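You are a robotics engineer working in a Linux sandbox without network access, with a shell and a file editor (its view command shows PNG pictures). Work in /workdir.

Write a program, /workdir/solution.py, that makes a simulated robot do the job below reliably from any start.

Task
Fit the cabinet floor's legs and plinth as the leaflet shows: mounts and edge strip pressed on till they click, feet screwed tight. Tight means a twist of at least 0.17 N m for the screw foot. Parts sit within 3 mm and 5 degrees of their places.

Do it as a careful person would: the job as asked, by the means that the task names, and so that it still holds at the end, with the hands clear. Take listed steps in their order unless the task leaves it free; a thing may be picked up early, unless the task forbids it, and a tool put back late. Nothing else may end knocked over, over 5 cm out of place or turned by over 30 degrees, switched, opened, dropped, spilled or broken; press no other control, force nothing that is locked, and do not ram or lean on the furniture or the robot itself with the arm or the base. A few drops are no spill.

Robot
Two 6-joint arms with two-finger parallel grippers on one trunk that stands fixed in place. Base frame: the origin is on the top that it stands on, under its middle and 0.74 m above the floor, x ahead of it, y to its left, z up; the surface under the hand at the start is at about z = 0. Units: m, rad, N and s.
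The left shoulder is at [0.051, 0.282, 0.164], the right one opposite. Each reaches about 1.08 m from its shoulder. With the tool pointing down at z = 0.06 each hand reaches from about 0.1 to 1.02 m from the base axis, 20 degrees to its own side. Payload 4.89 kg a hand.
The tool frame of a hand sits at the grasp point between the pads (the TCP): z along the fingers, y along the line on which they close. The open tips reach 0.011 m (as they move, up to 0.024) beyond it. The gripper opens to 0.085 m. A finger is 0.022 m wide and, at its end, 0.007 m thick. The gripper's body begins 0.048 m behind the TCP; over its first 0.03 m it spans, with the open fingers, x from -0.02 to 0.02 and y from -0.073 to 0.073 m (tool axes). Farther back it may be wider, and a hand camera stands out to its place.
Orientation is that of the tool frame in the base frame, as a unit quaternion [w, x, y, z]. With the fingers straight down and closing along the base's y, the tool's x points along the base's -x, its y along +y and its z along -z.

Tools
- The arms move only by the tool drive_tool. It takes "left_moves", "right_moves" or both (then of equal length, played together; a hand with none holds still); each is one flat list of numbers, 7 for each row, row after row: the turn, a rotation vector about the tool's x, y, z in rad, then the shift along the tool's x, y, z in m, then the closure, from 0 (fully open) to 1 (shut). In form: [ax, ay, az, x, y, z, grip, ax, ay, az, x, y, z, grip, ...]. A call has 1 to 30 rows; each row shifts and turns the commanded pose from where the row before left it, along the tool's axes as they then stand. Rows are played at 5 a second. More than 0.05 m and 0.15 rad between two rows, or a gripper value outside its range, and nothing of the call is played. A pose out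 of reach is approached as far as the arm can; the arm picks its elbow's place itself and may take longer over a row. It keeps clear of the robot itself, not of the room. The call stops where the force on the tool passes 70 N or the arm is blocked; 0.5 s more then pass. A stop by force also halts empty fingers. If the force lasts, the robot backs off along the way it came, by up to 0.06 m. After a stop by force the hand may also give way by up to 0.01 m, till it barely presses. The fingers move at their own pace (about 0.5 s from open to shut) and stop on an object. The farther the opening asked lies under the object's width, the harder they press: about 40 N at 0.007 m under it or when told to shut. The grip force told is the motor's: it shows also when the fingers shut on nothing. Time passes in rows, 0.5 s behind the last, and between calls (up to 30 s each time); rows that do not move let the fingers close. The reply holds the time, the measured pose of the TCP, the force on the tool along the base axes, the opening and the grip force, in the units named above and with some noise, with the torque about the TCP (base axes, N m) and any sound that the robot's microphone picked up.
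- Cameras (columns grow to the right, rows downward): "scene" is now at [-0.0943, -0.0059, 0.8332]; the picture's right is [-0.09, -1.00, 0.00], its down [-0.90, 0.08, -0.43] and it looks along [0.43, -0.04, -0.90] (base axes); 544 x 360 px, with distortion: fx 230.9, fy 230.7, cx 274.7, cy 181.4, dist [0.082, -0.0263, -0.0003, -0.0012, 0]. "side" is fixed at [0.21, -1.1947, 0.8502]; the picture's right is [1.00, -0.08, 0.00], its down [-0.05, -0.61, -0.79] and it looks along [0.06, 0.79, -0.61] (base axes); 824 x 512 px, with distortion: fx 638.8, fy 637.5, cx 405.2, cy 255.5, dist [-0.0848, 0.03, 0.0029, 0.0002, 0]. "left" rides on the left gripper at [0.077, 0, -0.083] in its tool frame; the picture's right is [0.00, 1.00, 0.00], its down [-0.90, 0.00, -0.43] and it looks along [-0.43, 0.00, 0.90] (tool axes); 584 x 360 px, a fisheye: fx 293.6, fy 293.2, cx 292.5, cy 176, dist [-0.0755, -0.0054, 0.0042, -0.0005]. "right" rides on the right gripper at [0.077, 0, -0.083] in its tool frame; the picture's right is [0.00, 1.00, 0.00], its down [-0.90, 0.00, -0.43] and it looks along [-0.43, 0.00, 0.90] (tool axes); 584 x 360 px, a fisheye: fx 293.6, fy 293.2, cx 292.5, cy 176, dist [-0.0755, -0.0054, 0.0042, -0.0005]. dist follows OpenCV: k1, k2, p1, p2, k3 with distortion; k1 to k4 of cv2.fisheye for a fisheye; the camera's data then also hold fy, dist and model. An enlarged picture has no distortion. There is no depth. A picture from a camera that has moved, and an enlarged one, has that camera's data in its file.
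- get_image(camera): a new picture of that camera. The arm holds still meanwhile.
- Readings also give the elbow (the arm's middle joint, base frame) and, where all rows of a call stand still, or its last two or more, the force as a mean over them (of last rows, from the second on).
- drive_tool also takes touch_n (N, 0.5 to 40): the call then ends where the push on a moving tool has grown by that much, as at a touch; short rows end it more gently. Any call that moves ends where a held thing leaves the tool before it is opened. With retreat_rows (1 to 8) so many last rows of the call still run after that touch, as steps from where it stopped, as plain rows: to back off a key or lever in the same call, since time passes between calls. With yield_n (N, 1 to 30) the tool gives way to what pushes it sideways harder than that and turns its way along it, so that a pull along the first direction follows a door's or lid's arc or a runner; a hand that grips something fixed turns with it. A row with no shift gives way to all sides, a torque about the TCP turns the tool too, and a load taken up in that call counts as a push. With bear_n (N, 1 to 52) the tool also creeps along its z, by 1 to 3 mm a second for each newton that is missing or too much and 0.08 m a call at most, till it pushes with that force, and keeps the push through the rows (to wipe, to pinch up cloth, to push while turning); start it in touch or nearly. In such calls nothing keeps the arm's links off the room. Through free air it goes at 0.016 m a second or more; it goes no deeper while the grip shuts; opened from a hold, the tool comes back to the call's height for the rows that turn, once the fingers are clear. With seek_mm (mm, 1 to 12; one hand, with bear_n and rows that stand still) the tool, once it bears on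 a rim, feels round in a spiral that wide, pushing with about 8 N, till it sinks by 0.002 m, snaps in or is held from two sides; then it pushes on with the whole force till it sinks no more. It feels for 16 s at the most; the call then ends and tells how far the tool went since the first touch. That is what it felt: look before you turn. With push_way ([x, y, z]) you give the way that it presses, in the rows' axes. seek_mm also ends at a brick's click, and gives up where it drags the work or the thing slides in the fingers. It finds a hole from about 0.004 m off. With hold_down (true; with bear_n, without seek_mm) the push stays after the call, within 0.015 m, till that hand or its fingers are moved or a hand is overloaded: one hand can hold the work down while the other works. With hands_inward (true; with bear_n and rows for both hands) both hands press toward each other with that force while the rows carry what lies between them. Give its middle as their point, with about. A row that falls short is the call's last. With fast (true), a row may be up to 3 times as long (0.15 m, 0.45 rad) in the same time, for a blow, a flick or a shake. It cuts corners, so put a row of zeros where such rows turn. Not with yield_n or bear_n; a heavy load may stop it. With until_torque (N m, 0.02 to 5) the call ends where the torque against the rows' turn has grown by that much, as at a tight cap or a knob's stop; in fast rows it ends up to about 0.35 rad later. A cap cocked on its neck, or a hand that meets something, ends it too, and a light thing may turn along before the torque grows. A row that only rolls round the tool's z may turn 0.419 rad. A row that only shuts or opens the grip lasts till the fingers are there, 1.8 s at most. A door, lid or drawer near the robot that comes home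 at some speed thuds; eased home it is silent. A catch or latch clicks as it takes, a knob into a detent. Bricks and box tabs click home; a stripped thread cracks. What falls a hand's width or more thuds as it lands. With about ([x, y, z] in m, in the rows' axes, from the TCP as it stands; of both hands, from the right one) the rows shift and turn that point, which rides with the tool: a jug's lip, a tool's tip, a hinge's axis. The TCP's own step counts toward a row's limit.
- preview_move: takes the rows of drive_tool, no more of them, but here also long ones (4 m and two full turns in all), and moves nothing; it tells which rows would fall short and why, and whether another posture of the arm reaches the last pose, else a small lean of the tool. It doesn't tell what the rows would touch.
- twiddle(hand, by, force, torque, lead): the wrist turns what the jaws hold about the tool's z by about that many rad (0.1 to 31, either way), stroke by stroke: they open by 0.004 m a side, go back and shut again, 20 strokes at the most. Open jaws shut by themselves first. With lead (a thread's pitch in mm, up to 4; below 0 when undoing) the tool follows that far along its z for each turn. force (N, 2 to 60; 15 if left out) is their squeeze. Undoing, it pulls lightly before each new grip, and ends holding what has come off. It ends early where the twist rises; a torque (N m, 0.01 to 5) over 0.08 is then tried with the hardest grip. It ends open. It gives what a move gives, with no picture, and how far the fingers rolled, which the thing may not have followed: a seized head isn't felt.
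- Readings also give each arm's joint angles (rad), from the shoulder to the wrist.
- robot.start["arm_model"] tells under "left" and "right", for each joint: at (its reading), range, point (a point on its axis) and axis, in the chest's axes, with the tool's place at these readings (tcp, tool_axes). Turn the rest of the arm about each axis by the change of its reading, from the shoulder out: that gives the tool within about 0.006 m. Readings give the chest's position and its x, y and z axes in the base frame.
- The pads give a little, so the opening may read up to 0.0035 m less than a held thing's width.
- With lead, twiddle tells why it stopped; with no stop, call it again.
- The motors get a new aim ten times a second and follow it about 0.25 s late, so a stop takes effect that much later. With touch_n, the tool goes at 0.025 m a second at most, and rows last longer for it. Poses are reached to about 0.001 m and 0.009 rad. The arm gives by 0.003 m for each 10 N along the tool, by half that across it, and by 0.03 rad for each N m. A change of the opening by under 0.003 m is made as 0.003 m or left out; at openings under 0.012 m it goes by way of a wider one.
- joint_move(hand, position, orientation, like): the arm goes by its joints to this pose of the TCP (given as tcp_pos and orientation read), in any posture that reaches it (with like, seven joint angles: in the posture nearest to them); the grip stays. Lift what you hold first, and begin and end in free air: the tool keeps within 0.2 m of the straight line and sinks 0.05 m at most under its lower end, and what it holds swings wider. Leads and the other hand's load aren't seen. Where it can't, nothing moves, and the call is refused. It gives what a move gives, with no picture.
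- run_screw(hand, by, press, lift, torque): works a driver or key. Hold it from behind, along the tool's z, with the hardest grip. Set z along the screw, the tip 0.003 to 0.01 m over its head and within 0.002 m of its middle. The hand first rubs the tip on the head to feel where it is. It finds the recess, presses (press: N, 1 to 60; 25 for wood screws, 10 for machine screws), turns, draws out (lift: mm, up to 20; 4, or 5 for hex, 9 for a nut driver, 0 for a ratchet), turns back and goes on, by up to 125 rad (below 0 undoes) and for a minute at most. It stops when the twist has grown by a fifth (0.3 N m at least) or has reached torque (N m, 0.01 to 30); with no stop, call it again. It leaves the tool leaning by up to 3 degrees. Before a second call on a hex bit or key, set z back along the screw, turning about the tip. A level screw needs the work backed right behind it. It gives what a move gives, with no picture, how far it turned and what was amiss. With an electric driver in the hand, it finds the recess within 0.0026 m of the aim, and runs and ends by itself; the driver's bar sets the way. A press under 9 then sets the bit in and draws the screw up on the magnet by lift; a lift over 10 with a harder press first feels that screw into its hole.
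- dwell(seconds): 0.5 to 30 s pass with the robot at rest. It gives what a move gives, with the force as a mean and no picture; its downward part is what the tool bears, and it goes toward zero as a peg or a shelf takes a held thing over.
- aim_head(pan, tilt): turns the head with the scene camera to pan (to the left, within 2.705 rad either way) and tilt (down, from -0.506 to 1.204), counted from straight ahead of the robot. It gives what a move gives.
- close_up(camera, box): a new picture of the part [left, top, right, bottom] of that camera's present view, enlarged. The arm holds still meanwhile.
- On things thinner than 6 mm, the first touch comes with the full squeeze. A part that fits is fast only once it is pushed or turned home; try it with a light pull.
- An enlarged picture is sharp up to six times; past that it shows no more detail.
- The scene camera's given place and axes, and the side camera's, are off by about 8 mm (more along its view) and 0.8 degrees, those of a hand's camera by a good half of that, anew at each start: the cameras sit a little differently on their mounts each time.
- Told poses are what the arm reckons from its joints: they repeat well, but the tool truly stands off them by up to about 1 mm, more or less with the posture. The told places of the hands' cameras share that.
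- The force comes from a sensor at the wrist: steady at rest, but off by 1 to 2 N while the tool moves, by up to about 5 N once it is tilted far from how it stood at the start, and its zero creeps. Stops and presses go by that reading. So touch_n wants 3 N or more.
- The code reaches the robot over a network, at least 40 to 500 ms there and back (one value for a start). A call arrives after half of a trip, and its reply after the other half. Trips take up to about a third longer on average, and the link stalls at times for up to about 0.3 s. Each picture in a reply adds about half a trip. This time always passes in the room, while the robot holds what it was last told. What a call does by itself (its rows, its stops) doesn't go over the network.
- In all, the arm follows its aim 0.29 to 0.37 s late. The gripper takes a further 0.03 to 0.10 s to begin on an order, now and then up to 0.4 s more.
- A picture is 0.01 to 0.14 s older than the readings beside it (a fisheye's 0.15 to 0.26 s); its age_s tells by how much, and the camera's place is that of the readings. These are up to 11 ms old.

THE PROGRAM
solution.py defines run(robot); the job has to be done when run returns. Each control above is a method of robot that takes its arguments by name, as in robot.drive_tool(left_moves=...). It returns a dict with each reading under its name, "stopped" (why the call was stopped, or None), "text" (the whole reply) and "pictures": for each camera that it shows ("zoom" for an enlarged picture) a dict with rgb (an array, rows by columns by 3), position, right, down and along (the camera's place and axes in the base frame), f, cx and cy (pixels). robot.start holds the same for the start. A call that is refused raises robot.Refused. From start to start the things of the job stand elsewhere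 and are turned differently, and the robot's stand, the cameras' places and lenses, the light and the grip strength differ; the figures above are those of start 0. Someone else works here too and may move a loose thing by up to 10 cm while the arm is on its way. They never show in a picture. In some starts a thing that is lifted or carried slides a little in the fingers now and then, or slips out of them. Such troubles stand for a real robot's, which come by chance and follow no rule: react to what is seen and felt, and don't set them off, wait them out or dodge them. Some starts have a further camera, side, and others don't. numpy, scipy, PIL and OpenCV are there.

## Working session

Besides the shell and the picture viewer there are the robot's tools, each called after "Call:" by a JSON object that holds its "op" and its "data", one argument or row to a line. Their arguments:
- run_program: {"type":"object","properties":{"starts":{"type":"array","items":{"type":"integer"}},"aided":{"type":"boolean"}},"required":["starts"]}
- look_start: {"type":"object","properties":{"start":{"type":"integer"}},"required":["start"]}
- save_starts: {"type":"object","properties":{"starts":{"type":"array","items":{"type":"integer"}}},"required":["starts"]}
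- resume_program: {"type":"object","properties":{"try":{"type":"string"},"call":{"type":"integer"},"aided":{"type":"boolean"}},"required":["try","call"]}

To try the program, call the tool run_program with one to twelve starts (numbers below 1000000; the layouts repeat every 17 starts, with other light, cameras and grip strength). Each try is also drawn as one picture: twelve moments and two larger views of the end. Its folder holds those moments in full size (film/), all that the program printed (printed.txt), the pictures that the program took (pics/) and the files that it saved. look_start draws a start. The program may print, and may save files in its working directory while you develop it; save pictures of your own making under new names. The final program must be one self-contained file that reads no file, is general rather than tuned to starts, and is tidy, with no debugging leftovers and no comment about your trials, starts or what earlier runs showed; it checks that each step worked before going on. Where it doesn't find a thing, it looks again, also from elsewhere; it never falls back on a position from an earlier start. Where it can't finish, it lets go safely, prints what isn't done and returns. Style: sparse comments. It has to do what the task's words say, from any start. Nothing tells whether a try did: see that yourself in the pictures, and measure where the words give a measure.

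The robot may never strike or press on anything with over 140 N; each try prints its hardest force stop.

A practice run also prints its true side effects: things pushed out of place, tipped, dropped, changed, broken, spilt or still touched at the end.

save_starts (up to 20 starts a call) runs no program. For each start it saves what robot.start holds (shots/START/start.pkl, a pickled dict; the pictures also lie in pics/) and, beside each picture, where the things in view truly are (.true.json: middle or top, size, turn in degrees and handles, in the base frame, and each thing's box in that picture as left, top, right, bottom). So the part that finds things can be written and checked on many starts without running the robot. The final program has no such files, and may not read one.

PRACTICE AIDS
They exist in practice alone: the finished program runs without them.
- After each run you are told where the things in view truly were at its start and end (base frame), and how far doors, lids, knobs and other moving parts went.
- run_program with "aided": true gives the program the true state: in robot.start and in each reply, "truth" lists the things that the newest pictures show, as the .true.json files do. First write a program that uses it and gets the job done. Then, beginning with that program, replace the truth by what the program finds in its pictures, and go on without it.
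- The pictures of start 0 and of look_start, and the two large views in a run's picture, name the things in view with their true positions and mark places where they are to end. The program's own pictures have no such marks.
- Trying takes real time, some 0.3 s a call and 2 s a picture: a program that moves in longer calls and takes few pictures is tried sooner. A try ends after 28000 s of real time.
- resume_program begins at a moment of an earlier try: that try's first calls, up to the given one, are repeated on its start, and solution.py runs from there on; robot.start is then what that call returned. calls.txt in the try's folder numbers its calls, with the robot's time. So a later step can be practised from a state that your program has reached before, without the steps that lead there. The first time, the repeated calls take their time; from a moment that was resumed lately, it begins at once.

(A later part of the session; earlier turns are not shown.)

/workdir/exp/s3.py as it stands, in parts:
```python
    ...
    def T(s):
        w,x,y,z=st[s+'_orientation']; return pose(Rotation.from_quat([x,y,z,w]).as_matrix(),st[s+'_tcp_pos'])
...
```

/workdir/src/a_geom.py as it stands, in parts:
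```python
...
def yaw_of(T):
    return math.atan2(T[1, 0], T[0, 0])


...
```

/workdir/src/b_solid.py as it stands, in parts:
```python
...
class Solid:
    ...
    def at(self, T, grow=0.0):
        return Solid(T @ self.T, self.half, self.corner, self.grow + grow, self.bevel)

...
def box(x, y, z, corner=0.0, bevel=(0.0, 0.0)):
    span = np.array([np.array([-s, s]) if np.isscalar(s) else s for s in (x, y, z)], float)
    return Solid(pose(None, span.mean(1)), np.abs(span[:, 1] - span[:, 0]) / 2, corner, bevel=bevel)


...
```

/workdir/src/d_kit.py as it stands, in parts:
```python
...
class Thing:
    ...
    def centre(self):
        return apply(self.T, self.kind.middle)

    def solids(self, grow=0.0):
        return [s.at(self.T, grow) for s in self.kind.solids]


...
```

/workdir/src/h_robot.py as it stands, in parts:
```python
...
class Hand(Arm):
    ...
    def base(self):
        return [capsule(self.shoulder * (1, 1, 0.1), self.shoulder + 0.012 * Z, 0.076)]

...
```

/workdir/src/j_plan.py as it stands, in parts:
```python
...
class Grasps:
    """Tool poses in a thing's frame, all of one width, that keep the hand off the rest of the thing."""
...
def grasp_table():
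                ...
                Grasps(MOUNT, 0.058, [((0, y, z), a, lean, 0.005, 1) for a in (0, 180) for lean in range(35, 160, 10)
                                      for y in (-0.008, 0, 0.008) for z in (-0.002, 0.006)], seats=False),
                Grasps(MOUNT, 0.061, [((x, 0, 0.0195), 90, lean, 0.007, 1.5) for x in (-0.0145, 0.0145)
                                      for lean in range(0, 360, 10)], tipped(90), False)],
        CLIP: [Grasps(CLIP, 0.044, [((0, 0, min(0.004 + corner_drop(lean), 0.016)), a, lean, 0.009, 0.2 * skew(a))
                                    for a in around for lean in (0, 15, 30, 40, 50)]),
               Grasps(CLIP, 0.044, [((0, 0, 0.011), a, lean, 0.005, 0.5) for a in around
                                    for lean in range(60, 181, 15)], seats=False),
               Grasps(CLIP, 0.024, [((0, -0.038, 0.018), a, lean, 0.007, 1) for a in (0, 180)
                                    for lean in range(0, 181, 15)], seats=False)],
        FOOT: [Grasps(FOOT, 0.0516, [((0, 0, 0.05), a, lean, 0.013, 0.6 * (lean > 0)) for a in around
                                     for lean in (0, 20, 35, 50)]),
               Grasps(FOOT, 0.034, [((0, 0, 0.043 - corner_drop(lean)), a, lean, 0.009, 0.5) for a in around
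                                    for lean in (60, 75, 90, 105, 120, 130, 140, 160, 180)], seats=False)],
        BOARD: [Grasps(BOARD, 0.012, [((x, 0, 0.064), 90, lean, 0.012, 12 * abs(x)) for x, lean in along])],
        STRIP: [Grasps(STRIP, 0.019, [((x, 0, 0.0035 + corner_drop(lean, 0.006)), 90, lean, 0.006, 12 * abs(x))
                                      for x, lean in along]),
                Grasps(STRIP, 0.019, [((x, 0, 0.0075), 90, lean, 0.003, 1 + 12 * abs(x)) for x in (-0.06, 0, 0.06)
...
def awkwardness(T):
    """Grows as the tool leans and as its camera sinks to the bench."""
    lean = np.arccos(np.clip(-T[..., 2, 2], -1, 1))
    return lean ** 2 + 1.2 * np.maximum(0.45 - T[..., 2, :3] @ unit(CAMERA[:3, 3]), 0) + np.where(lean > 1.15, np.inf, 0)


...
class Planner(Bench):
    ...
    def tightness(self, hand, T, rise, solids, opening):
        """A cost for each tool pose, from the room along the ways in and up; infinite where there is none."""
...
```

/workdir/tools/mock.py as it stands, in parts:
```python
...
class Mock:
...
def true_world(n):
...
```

```bash
cd /workdir && cat > exp/p2.py <<'EOF'
import sys; sys.path[:0]=['tools']
from mock import *
cases={9:[(406,-275)],15:[(304,627)],16:[(186,388)]}
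for n,L in cases.items():
    P=Planner(Mock(n)); P.things=true_world(n); P.panel=P.of(PANEL)[0]; P.top=box((-0.15,0.8),(-0.7,0.58),1)
    P.fixtures=[s.at(t.T) for kind, solids in ((BOARD, STAND), (LEAFLET, PROP)) for t in P.of(kind) for s in solids]
    for p in L:
      t=min(P.things,key=lambda t:np.linalg.norm(t.centre()[:2]*1000-p))
      print('L',n,t.kind.name,p,'axis',t.T[:3,2].round(2),'y',t.T[:3,1].round(2))
      for fam in P.grasps[t.kind]:
        picks=t.T@fam.T
        ok=np.isfinite(awkwardness(picks)); picks=picks[ok]
        for h in P.hands:
            fin=lambda solids:int(np.isfinite(P.tightness(h,picks,LIFT,solids,fam.width+0.007)).sum())
            names={'none':[],'floor':ROOM[2:],'post':POST,'base':h.other.base(),'fix':P.fixtures}
            o={k:fin(v+ROOM[2:3]*(k!='none')) for k,v in names.items()}
            for u in P.things:
                if u is not t and np.linalg.norm(u.centre()-t.centre())<0.3:
                    c=fin(u.solids()+ROOM[2:3])
                    if c<o['floor']: o[u.kind.name+str((u.centre()[:2]*1000).astype(int).tolist())]=c
            if o['none']: print('   ',fam.width,h.side,len(picks),o,'ALL',fin(P.solids(h,[t])))
for n in (11,15,16,9):
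    print(n,[(t.kind.name,(t.centre()*1000).astype(int).tolist(),round(math.degrees(yaw_of(t.T)))) for t in true_world(n)])
EOF
OMP_NUM_THREADS=1 python exp/p2.py
```

```text
L 9 clip (406, -275) axis [0. 0. 1.] y [ 0.17 -0.98  0.  ]
    0.044 left 152 {'none': 89, 'floor': 86, 'post': 86, 'base': 86, 'fix': 86, 'mount[451, -4]': 84, 'block[300, -332]': 0} ALL 0
    0.044 right 152 {'none': 145, 'floor': 134, 'post': 134, 'base': 134, 'fix': 134, 'mount[484, -392]': 124, 'foot[411, -368]': 111, 'block[300, -332]': 0} ALL 0
    0.044 left 24 {'none': 6, 'floor': 0, 'post': 0, 'base': 0, 'fix': 0} ALL 0
    0.044 right 24 {'none': 18, 'floor': 0, 'post': 0, 'base': 0, 'fix': 0} ALL 0
    0.024 left 18 {'none': 14, 'floor': 12, 'post': 12, 'base': 12, 'fix': 12, 'block[300, -332]': 0} ALL 0
    0.024 right 18 {'none': 16, 'floor': 15, 'post': 15, 'base': 15, 'fix': 15, 'foot[411, -368]': 12, 'block[300, -332]': 0} ALL 0
L 15 clip (304, 627) axis [0. 0. 1.] y [-0.68 -0.73  0.  ]
    0.044 left 152 {'none': 65, 'floor': 64, 'post': 64, 'base': 64, 'fix': 64, 'board[340, 360]': 0} ALL 0
    0.044 right 152 {'none': 4, 'floor': 1, 'post': 0, 'base': 1, 'fix': 1, 'board[340, 360]': 0} ALL 0
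    0.044 left 24 {'none': 3, 'floor': 0, 'post': 0, 'base': 0, 'fix': 0} ALL 0
    0.044 right 24 {'none': 5, 'floor': 0, 'post': 0, 'base': 0, 'fix': 0} ALL 0
    0.024 left 18 {'none': 11, 'floor': 11, 'post': 11, 'base': 11, 'fix': 11, 'board[340, 360]': 0} ALL 0
L 16 mount (186, 388) axis [ 0.84  0.53 -0.09] y [0.07 0.05 1.  ]
    0.034 left 76 {'none': 27, 'floor': 2, 'post': 2, 'base': 2, 'fix': 2, 'foot[345, 425]': 0, 'block[300, 382]': 0} ALL 0
    0.034 right 76 {'none': 9, 'floor': 0, 'post': 0, 'base': 0, 'fix': 0} ALL 0
    0.034 left 616 {'none': 163, 'floor': 2, 'post': 2, 'base': 2, 'fix': 2, 'foot[345, 425]': 1, 'block[300, 382]': 0} ALL 0
    0.034 right 616 {'none': 338, 'floor': 112, 'post': 6, 'base': 56, 'fix': 112, 'foot[345, 425]': 111, 'block[300, 382]': 26} ALL 0
    0.058 right 156 {'none': 108, 'floor': 96, 'post': 0, 'base': 3, 'fix': 96} ALL 0
    0.061 left 52 {'none': 14, 'floor': 10, 'post': 10, 'base': 10, 'fix': 6, 'board[340, 260]': 2, 'block[300, 382]': 0} ALL 0
    0.061 right 52 {'none': 32, 'floor': 28, 'post': 14, 'base': 20, 'fix': 24, 'board[340, 260]': 18, 'mount[261, 177]': 27, 'block[300, 382]': 0} ALL 0
11 [('panel', [296, 13, 11], 9), ('clip', [552, 356, 15], -49), ('clip', [498, -316, 15], 163), ('board', [340, 260, 47], 0), ('mount', [276, 289, 45], 0), ('foot', [201, 425, 28], 116), ('mount', [243, -428, 19], 56), ('foot', [355, -394, 28], -62), ('mount', [309, 538, 19], 170), ('foot', [402, 475, 28], 61), ('mount', [170, -338, 19], -17), ('foot', [556, -220, 28], 167), ('strip', [225, -150, 8], 3), ('block', [300, 382, 12], 0), ('block', [300, -282, 12], 0), ('leaflet', [648, 54, 133], -97)]
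15 [('panel', [332, 142, 11], 0), ('clip', [304, 627, 15], 137), ('clip', [485, -154, 15], 96), ('board', [340, 360, 47], 0), ('mount', [255, 440, 44], -90), ('foot', [187, 542, 28], 108), ('mount', [300, -67, 19], 60), ('foot', [345, -324, 28], -7), ('mount', [146, 313, 20], -143), ('foot', [468, 492, 28], 6), ('mount', [194, -211, 19], 11), ('foot', [401, -53, 28], -8), ('strip', [157, -148, 8], 81), ('block', [300, 482, 12], 0), ('block', [300, -182, 12], 0), ('carton', [710, -400, 30], -98)]
16 [('panel', [287, 15, 11], -2), ('clip', [493, 343, 15], -178), ('clip', [632, -239, 15], 61), ('board', [340, 260, 47], 0), ('mount', [186, 388, 20], 122), ('foot', [202, 504, 28], 99), ('mount', [507, -243, 19], -50), ('foot', [255, -384, 28], 47), ('mount', [261, 177, 23], -82), ('foot', [345, 425, 36], -90), ('mount', [150, -184, 28], -155), ('foot', [146, -266, 28], 165), ('strip', [276, -155, 8], -2), ('block', [300, 382, 12], 0), ('block', [300, -282, 12], 0), ('carton', [710, -500, 30], -98), ('leaflet', [616, 66, 133], -91)]
9 [('panel', [213, -12, 12], -95), ('clip', [461, 332, 15], 176), ('clip', [406, -275, 15], -170), ('board', [340, 210, 47], 0), ('mount', [285, 437, 19], 81), ('foot', [359, 523, 28], -53), ('mount', [484, -392, 20], -178), ('foot', [249, -490, 28], -116), ('mount', [345, 290, 44], -90), ('foot', [606, 337, 28], 129), ('mount', [451, -4, 21], 122), ('foot', [411, -368, 20], 133), ('strip', [340, -210, 8], 0), ('block', [300, 332, 12], 0), ('block', [300, -332, 12], 0), ('leaflet', [636, 29, 133], -85)]
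```

Call:
{"op": "look_start", "data": {
  "start": 15
}}

```text
time: 0.0
left_tcp_pos: [0.4275, 0.467, 0.3454]
left_orientation: [0.0, -0.001, 1.0, -0.001]
left_force: [0.0, 0.0, 0.0]
left_torque: [0.0, 0.0, 0.0]
left_finger_gap: 0.0851
left_grip_force: 0.0
left_joint angles: [-0.497, -0.351, 0.0, 1.859, 1.508, 1.569, -0.497]
left_elbow: [-0.065, 0.3439, 0.5632]
right_tcp_pos: [0.6537, -0.2822, 0.2722]
right_orientation: [0.001, 0.0, 1.0, 0.0]
right_force: [0.0, 0.0, 0.0]
right_torque: [0.0, 0.0, 0.0]
right_finger_gap: 0.0851
right_grip_force: 0.0
right_joint angles: [0.007, 0.255, 0.0, 1.473, 1.728, 1.571, 0.007]
right_elbow: [0.1669, -0.4121, 0.575]
chest position: [-0.0001, 0.0002, 0.1641]
chest axes: [[1.0, 0.0, 0.0], [0.0, 1.0, 0.0], [0.0, 0.0, 1.0]]
head pan, tilt: [0.276, 1.122]
pictures: runs/019_start15/pics/000_scene.png, runs/019_start15/pics/000_right.png, runs/019_start15/pics/000_left.png, runs/019_start15/pics/000_side.png
```

View /workdir/runs/019_start15/pics/000_left.png

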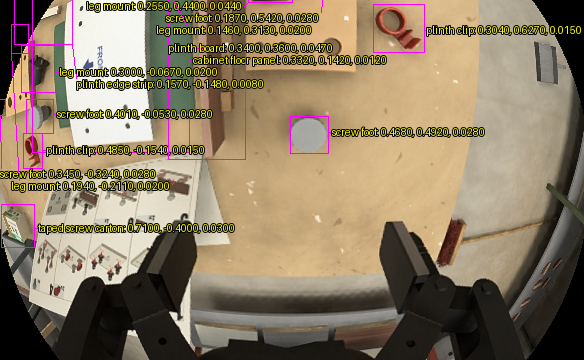

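```bash
cd /workdir && python - <<'EOF'
s=open('src/j_plan.py').read()
s=s.replace('''               Grasps(CLIP, 0.024, [((0, -0.038, 0.018), a, lean, 0.007, 1) for a in (0, 180)
                                    for lean in range(0, 181, 15)], seats=False)],''','''               Grasps(CLIP, 0.0715, [((0, -0.0138, 0.016), a, lean, 0.007, 0.8) for a in (90, 270)
                                     for lean in range(0, 181, 15)], seats=False),
               Grasps(CLIP, 0.024, [((0, y, 0.018), a, lean, 0.007, 1) for a in (0, 180) for y in (-0.038, -0.052)
                                    for lean in range(0, 181, 15)], seats=False)],''')
open('src/j_plan.py','w').write(s)
EOF
export OMP_NUM_THREADS=1; python exp/p1.py 9 15
ls runs | tail -22; cat exp/e9.py; cat exp/s3.py
```

```text
9 10s |m l1.4 r4.0(34,60) D32l5.6(10,53) l1.4(17,13) D32l3.4(14,53) l1.4(17,13) |c l1.6 D0r4.3n l1.6 |f l1.1 r2.0(20,18) r2.8(37,33) D180l26.6 D72l22.8(50,58) l2.8(22,49) |b l1.1 |s r1.6
15 10s |m l1.5(15,15) D32r3.9(22,44) r1.4(17,15) D95r5.4(10,10) l3.3(33,62) D32r5.3(0,63) r1.4(17,15) |c r1.6 D0l4.3(30,30) r1.6 |f r1.1 r1.1 l1.2 l2.7(35,35) |b l1.1 |s r1.6
013_start9
014_start0
014_start6
014_start9
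015_start0
015_start6
015_start9
016_start18
016_start19
016_start20
016_start21
016_start22
016_start24
016_start25
016_start27
016_start28
016_start29
016_start30
016_start31
017_start0
018_start0
019_start15
def run(robot):
    R, L = H(robot,'right'), H(robot,'left')
    def rel(d, n=2, tag='', grip=1.0):
        v=[float(x) for x in R.T[:3,:3].T@np.array(d)/1000]
        R.r=r=robot.drive_tool(right_moves=[0,0,0,*v,grip]+[0,0,0,0,0,0,grip]*(n-1))
        print(tag, r['right_tcp_pos'], r['right_force'], r.get('heard',''))
    R.grip=0.25
    T0=R.T
    R.go(moved(T0,Z*0.035)); R.play([R.T]*3,grip=1.0)
    R.go(moved(T0,Z*0.026))
    R.play(line(R.T,moved(T0,Z*0.015),0.002),touch_n=4)
    for i in range(5): rel((-0.7,-0.4,-3),tag='down')
    for i in range(3): rel((0.7,0.4,3),tag='up')
    for d in ((1,0,0),(0,1,0)):
        for s in (1,1,-1,-1,-1,-1,1,1): rel(np.array(d)*s*1.3,tag='side')
    rel((1.4,0.8,9),tag='off')

import pickle, time
def run(robot):
    st=dict(robot.start)
    arms={s:Arm(s,robot.start) for s in ('left','right')}
    def T(s):
        w,x,y,z=st[s+'_orientation']; return pose(Rotation.from_quat([x,y,z,w]).as_matrix(),st[s+'_tcp_pos'])
    Q=lambda s: np.delete(st[s+'_joint angles'],2)
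    def rows(s,Ts,g):
        out=[]
        for a,b in zip([T(s)]+Ts,Ts):
            D=inv(a)@b; out+=[*rotvec(D[:3,:3]),*D[:3,3],g]
        return [float(v) for v in out]
    def play(s,Ts,g=1.0):
        R=rows(s,Ts+Ts[-1:],g)
        for i in range(0,len(R),210): st.update(robot.drive_tool(**{s+'_moves':R[i:i+210]}))
    for s in arms: play(s,line(T(s),moved(T(s),Z*0.14)))
    L,R=arms['left'],arms['right']
    play('right',R.trace([Q('right'),R.solve(pose(frame(-Z,Y),(0.45,-0.33,0.4)))[0]]))
    play('left',L.trace([Q('left'),np.array([1.0,0.1,1.6,1.7,1.57,0])]))
    play('right',R.trace([Q('right'),R.solve(pose(frame(-Z,Y),(0.45,-0.33,0.4)))[0]]))
    out=[]; t0=time.time()
    def probe(tag,A,B,g=1.0):
        qa=R.solve(A)[0]
        if np.isnan(qa[0]) or np.isnan(R.solve(B)[0,0]): return False
        Ts=list(R.links(Q('right')+(qa-Q('right'))*np.linspace(0,1,7)[1:,None])[0]); n=24
        Ts+=[moved(A,(B[:3,3]-A[:3,3])*k/n) for k in range(1,n+1)]
        try: r=robot.preview_move(right_moves=rows('right',Ts,g))
        except robot.Refused as e: print('ref',e); return True
        out.append((tag,Ts,r['text'],Q('left')))
        if len(out) in (): print(r['text'],list(r))
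        return True
    _,lk=L.links(Q('left')); rng=np.random.default_rng(2); n=0; B0=hand_balls(0); body=L.body(Q('left'))
    for it in range(40000):
        if n>=220: break
        k=rng.choice([3,4,4,5,5,6,7,7]); a,b,r=lk[k]; c=(a+(b-a)*rng.choice([0,1,rng.random()]))[0]; d=unit(rng.normal(size=3))
        z=-unit(d+0.4*rng.normal(size=3))
        if z@d>-0.85: continue
        Rm=frame(z,rng.normal(size=3)); A=pose(Rm,c+d*(r+0.07)-z*0.024); B=pose(Rm,c+d*(r-0.025)-z*0.024); q=R.solve([A,B])
        if np.isnan(q).any() or R.clearance(q[0],body,B0,0.06)[0]<0.045 or np.abs(q[0]-q[1]).max()>0.5: continue
        if R.clearance(Q('right')+(q[0]-Q('right'))*np.linspace(0,1,15)[:,None],body,B0,0.06).min()<0.04: continue
        n+=probe('link',A,B)
    print(time.time()-t0)
    pickle.dump(out,open('s2.pkl','wb'))
```

```bash
cd /workdir && grep -n "heard\|snap" runs/005_*/printed.txt runs/007_*/printed.txt | head -12; sed -n 1,60p runs/008_*/printed.txt | cut -c1-220; cat exp/e5.py; tail -5 runs/008_*/calls.txt | cut -c1-300
```

```text
runs/005_start0/printed.txt:16:time: 63.8 | tcp_pos: [0.3701, -0.1229, 0.0588] | orientation: [0.259, -0.618, 0.708, 0.225] | force: [-1.2, -1.1, 11.3] | mean force: [-3.66, -0.09, 24.33] | torque: [-0.19, 0.35, 0.27] | finger_gap: 0.034 | grip_force: 39.7 | heard: snap
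runs/007_start0/printed.txt:4:40 time: 61.9 | tcp_pos: [0.3701, -0.1218, 0.0505] | force: [-8.9, 0.6, 38.6] | mean force: [-8.05, -1.26, 31.0] | torque: [0.01, 0.54, 0.26] | finger_gap: 0.034 | grip_force: 39.6 | heard: snap
 time: 110.7 | tcp_pos: [0.3685, -0.5204, 0.0575] | force: [0.9, -0.4, 0.1] | torque: [0.03, 0.15, 0.03] | finger_gap: 0.0764 | grip_force: 0.1
foot grip time: 113.0 | tcp_pos: [0.3685, -0.5206, 0.0579] | force: [0.1, 0.1, 3.1] | mean force: [0.31, -0.06, 2.15] | torque: [0.03, 0.1, 0.0] | finger_gap: 0.0516 | grip_force: 40.4
aim [ 0.371 -0.117  0.113]
STOP stopped in row 9 (right hand): the force on the tool changed by as much as was asked; the commanded pose now lies on the row's line, as far along as the tool got
foot down time: 124.6 | tcp_pos: [0.3716, -0.1174, 0.125] | force: [0.6, 0.0, 1.0] | torque: [0.0, 0.02, -0.03] | finger_gap: 0.0516 | grip_force: 39.2 | stopped in row 9 (right hand): the force on the tool changed by as
bear time: 127.5 | tcp_pos: [0.3716, -0.1174, 0.125] | force: [0.0, 0.0, 4.0] | mean force: [-0.03, -0.16, 3.93] | torque: [-0.02, 0.06, -0.04] | finger_gap: 0.0512 | grip_force: 39.3
turn time: 130.1 | tcp_pos: [0.3718, -0.1174, 0.1241] | force: [0.2, -0.4, 2.8] | torque: [0.03, 0.05, 0.06] | finger_gap: 0.0512 | grip_force: 39.9
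turn time: 132.9 | tcp_pos: [0.3713, -0.1174, 0.1226] | force: [0.3, -0.3, 3.5] | torque: [-0.07, 0.11, 0.03] | finger_gap: 0.0512 | grip_force: 39.7
regrip time: 140.2 | tcp_pos: [0.3718, -0.1175, 0.122] | force: [1.3, 0.3, 0.1] | mean force: [0.78, 0.24, 0.27] | torque: [-0.06, -0.05, 0.0] | finger_gap: 0.0516 | grip_force: 39.5 | heard: pop
turn time: 142.8 | tcp_pos: [0.3712, -0.1175, 0.1206] | force: [-0.1, -0.6, 3.6] | torque: [-0.21, 0.08, 0.01] | finger_gap: 0.0516 | grip_force: 39.0
turn time: 145.5 | tcp_pos: [0.3711, -0.1171, 0.1195] | force: [1.2, -0.6, 3.2] | torque: [0.04, 0.17, 0.02] | finger_gap: 0.0516 | grip_force: 40.0
regrip time: 153.0 | tcp_pos: [0.3716, -0.117, 0.119] | force: [0.5, -0.2, 0.0] | mean force: [0.34, -0.18, 0.29] | torque: [0.02, 0.11, -0.02] | finger_gap: 0.0516 | grip_force: 39.6
turn time: 155.6 | tcp_pos: [0.3719, -0.1175, 0.1178] | force: [0.2, -1.1, 3.0] | torque: [0.04, 0.1, 0.04] | finger_gap: 0.0516 | grip_force: 39.4
turn time: 158.3 | tcp_pos: [0.3713, -0.1175, 0.1164] | force: [-0.4, -4.3, 4.0] | torque: [0.08, 0.05, 0.02] | finger_gap: 0.0516 | grip_force: 39.4
regrip time: 166.1 | tcp_pos: [0.3714, -0.1169, 0.1169] | force: [0.5, -1.2, 3.0] | mean force: [0.72, -1.05, 2.28] | torque: [0.07, 0.17, -0.02] | finger_gap: 0.0516 | grip_force: 39.2
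turn time: 168.7 | tcp_pos: [0.3717, -0.1175, 0.1156] | force: [-0.4, -3.9, 4.2] | torque: [0.02, 0.12, 0.05] | finger_gap: 0.0516 | grip_force: 39.0
turn time: 171.4 | tcp_pos: [0.3708, -0.1177, 0.1143] | force: [0.0, -3.2, 1.2] | torque: [-0.1, 0.09, 0.03] | finger_gap: 0.0516 | grip_force: 39.5
regrip time: 178.8 | tcp_pos: [0.3713, -0.1168, 0.1146] | force: [0.2, 0.4, 0.5] | mean force: [0.4, 0.57, 0.62] | torque: [-0.06, 0.06, -0.01] | finger_gap: 0.0508 | grip_force: 39.8
turn time: 181.5 | tcp_pos: [0.3719, -0.1179, 0.1132] | force: [3.5, -3.1, 2.4] | torque: [-0.21, 0.21, 0.03] | finger_gap: 0.0508 | grip_force: 39.5
STOP stopped in row 5 (right hand): the torque grew by the amount asked; the commanded pose is now the measured one
turn time: 183.3 | tcp_pos: [0.3709, -0.1176, 0.1125] | force: [-1.4, 1.2, 0.9] | torque: [0.14, 0.07, -0.24] | finger_gap: 0.0512 | grip_force: 39.7 | stopped in row 5 (right hand): the torque grew by the amount asked; 
 time: 185.5 | tcp_pos: [0.3709, -0.1176, 0.1125] | force: [-1.3, 1.7, 0.7] | mean force: [-1.27, 1.5, 0.67] | torque: [0.11, 0.17, -0.23] | finger_gap: 0.0512 | grip_force: 39.5
 time: 187.4 | tcp_pos: [0.3717, -0.1187, 0.1128] | force: [0.4, -0.1, 0.2] | mean force: [0.21, 0.23, 0.29] | torque: [0.0, 0.09, -0.01] | finger_gap: 0.0636 | grip_force: 0.2
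def run(robot):
    R, L = H(robot,'right'), H(robot,'left')
    out={}
    L.go(pose(frame(-Z,heading(2.0)),(0.4,0.3,0.3)))
    L.go(pose(frame(-Z,heading(1.0)),(0.4,0.3,0.3)))
    L.view((0.37,-0.116,0.06),0.36,lean=1.15,az=1.75,yaw=0.18)
    def obs(n): out[n]=L.pic(5)
    obs('mount')
    R.grip=0.1
    R.go(moved(R.T,Z*0.1))
    F=flat_pose(0.369,-0.521,0,0); G=pose(frame(-Z,Y),(0,0,0.058))
    R.go(moved(F@G,Z*0.12)); R.go(moved(F@G,Z*0.03)); brief(R.go(F@G)); brief(R.play([R.T]*4,grip=1.0),tag='foot grip')
    R.go(moved(F@G,Z*0.12))
    S2=flat_pose(0.371,-0.117,0.021+0.034,1.5)
    R.go(moved(S2@G,Z*0.06)); R.go(moved(S2@G,Z*0.019)); R.play([moved(S2@G,Z*0.019)]*2); obs('above'); print('aim',(S2@G)[:3,3])
    brief(R.play(line(R.T,moved(S2@G,Z*0.0),0.001),touch_n=3),tag='foot down'); obs('touch')
    brief(R.play([R.T]*6,bear_n=5),tag='bear')
    for k in range(5):
        T=R.T
        for j in range(2):
            brief(R.play([R.T@spin(0.25*i) for i in range(1,9)],bear_n=4,until_torque=0.25),tag='turn')
            if R.r['stopped']: break
        obs('t%d'%k)
        if R.r['stopped']: break
        R.play([R.T]*3,grip=0.25); R.play([R.T@spin(-0.4*i) for i in range(1,11)]); brief(R.play([R.T]*3,grip=1.0),tag='regrip')
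    brief(R.play([R.T]*3))
    brief(R.play([R.T]*3,grip=0.25))
    R.go(moved(R.T,Z*0.1)); obs('end')
    pickle.dump(out, open('e5.pkl','wb'))
97 183.7 s close_up
98 185.5 s drive_tool
99 187.4 s drive_tool
100 189.0 s drive_tool
101 189.4 s close_up
```

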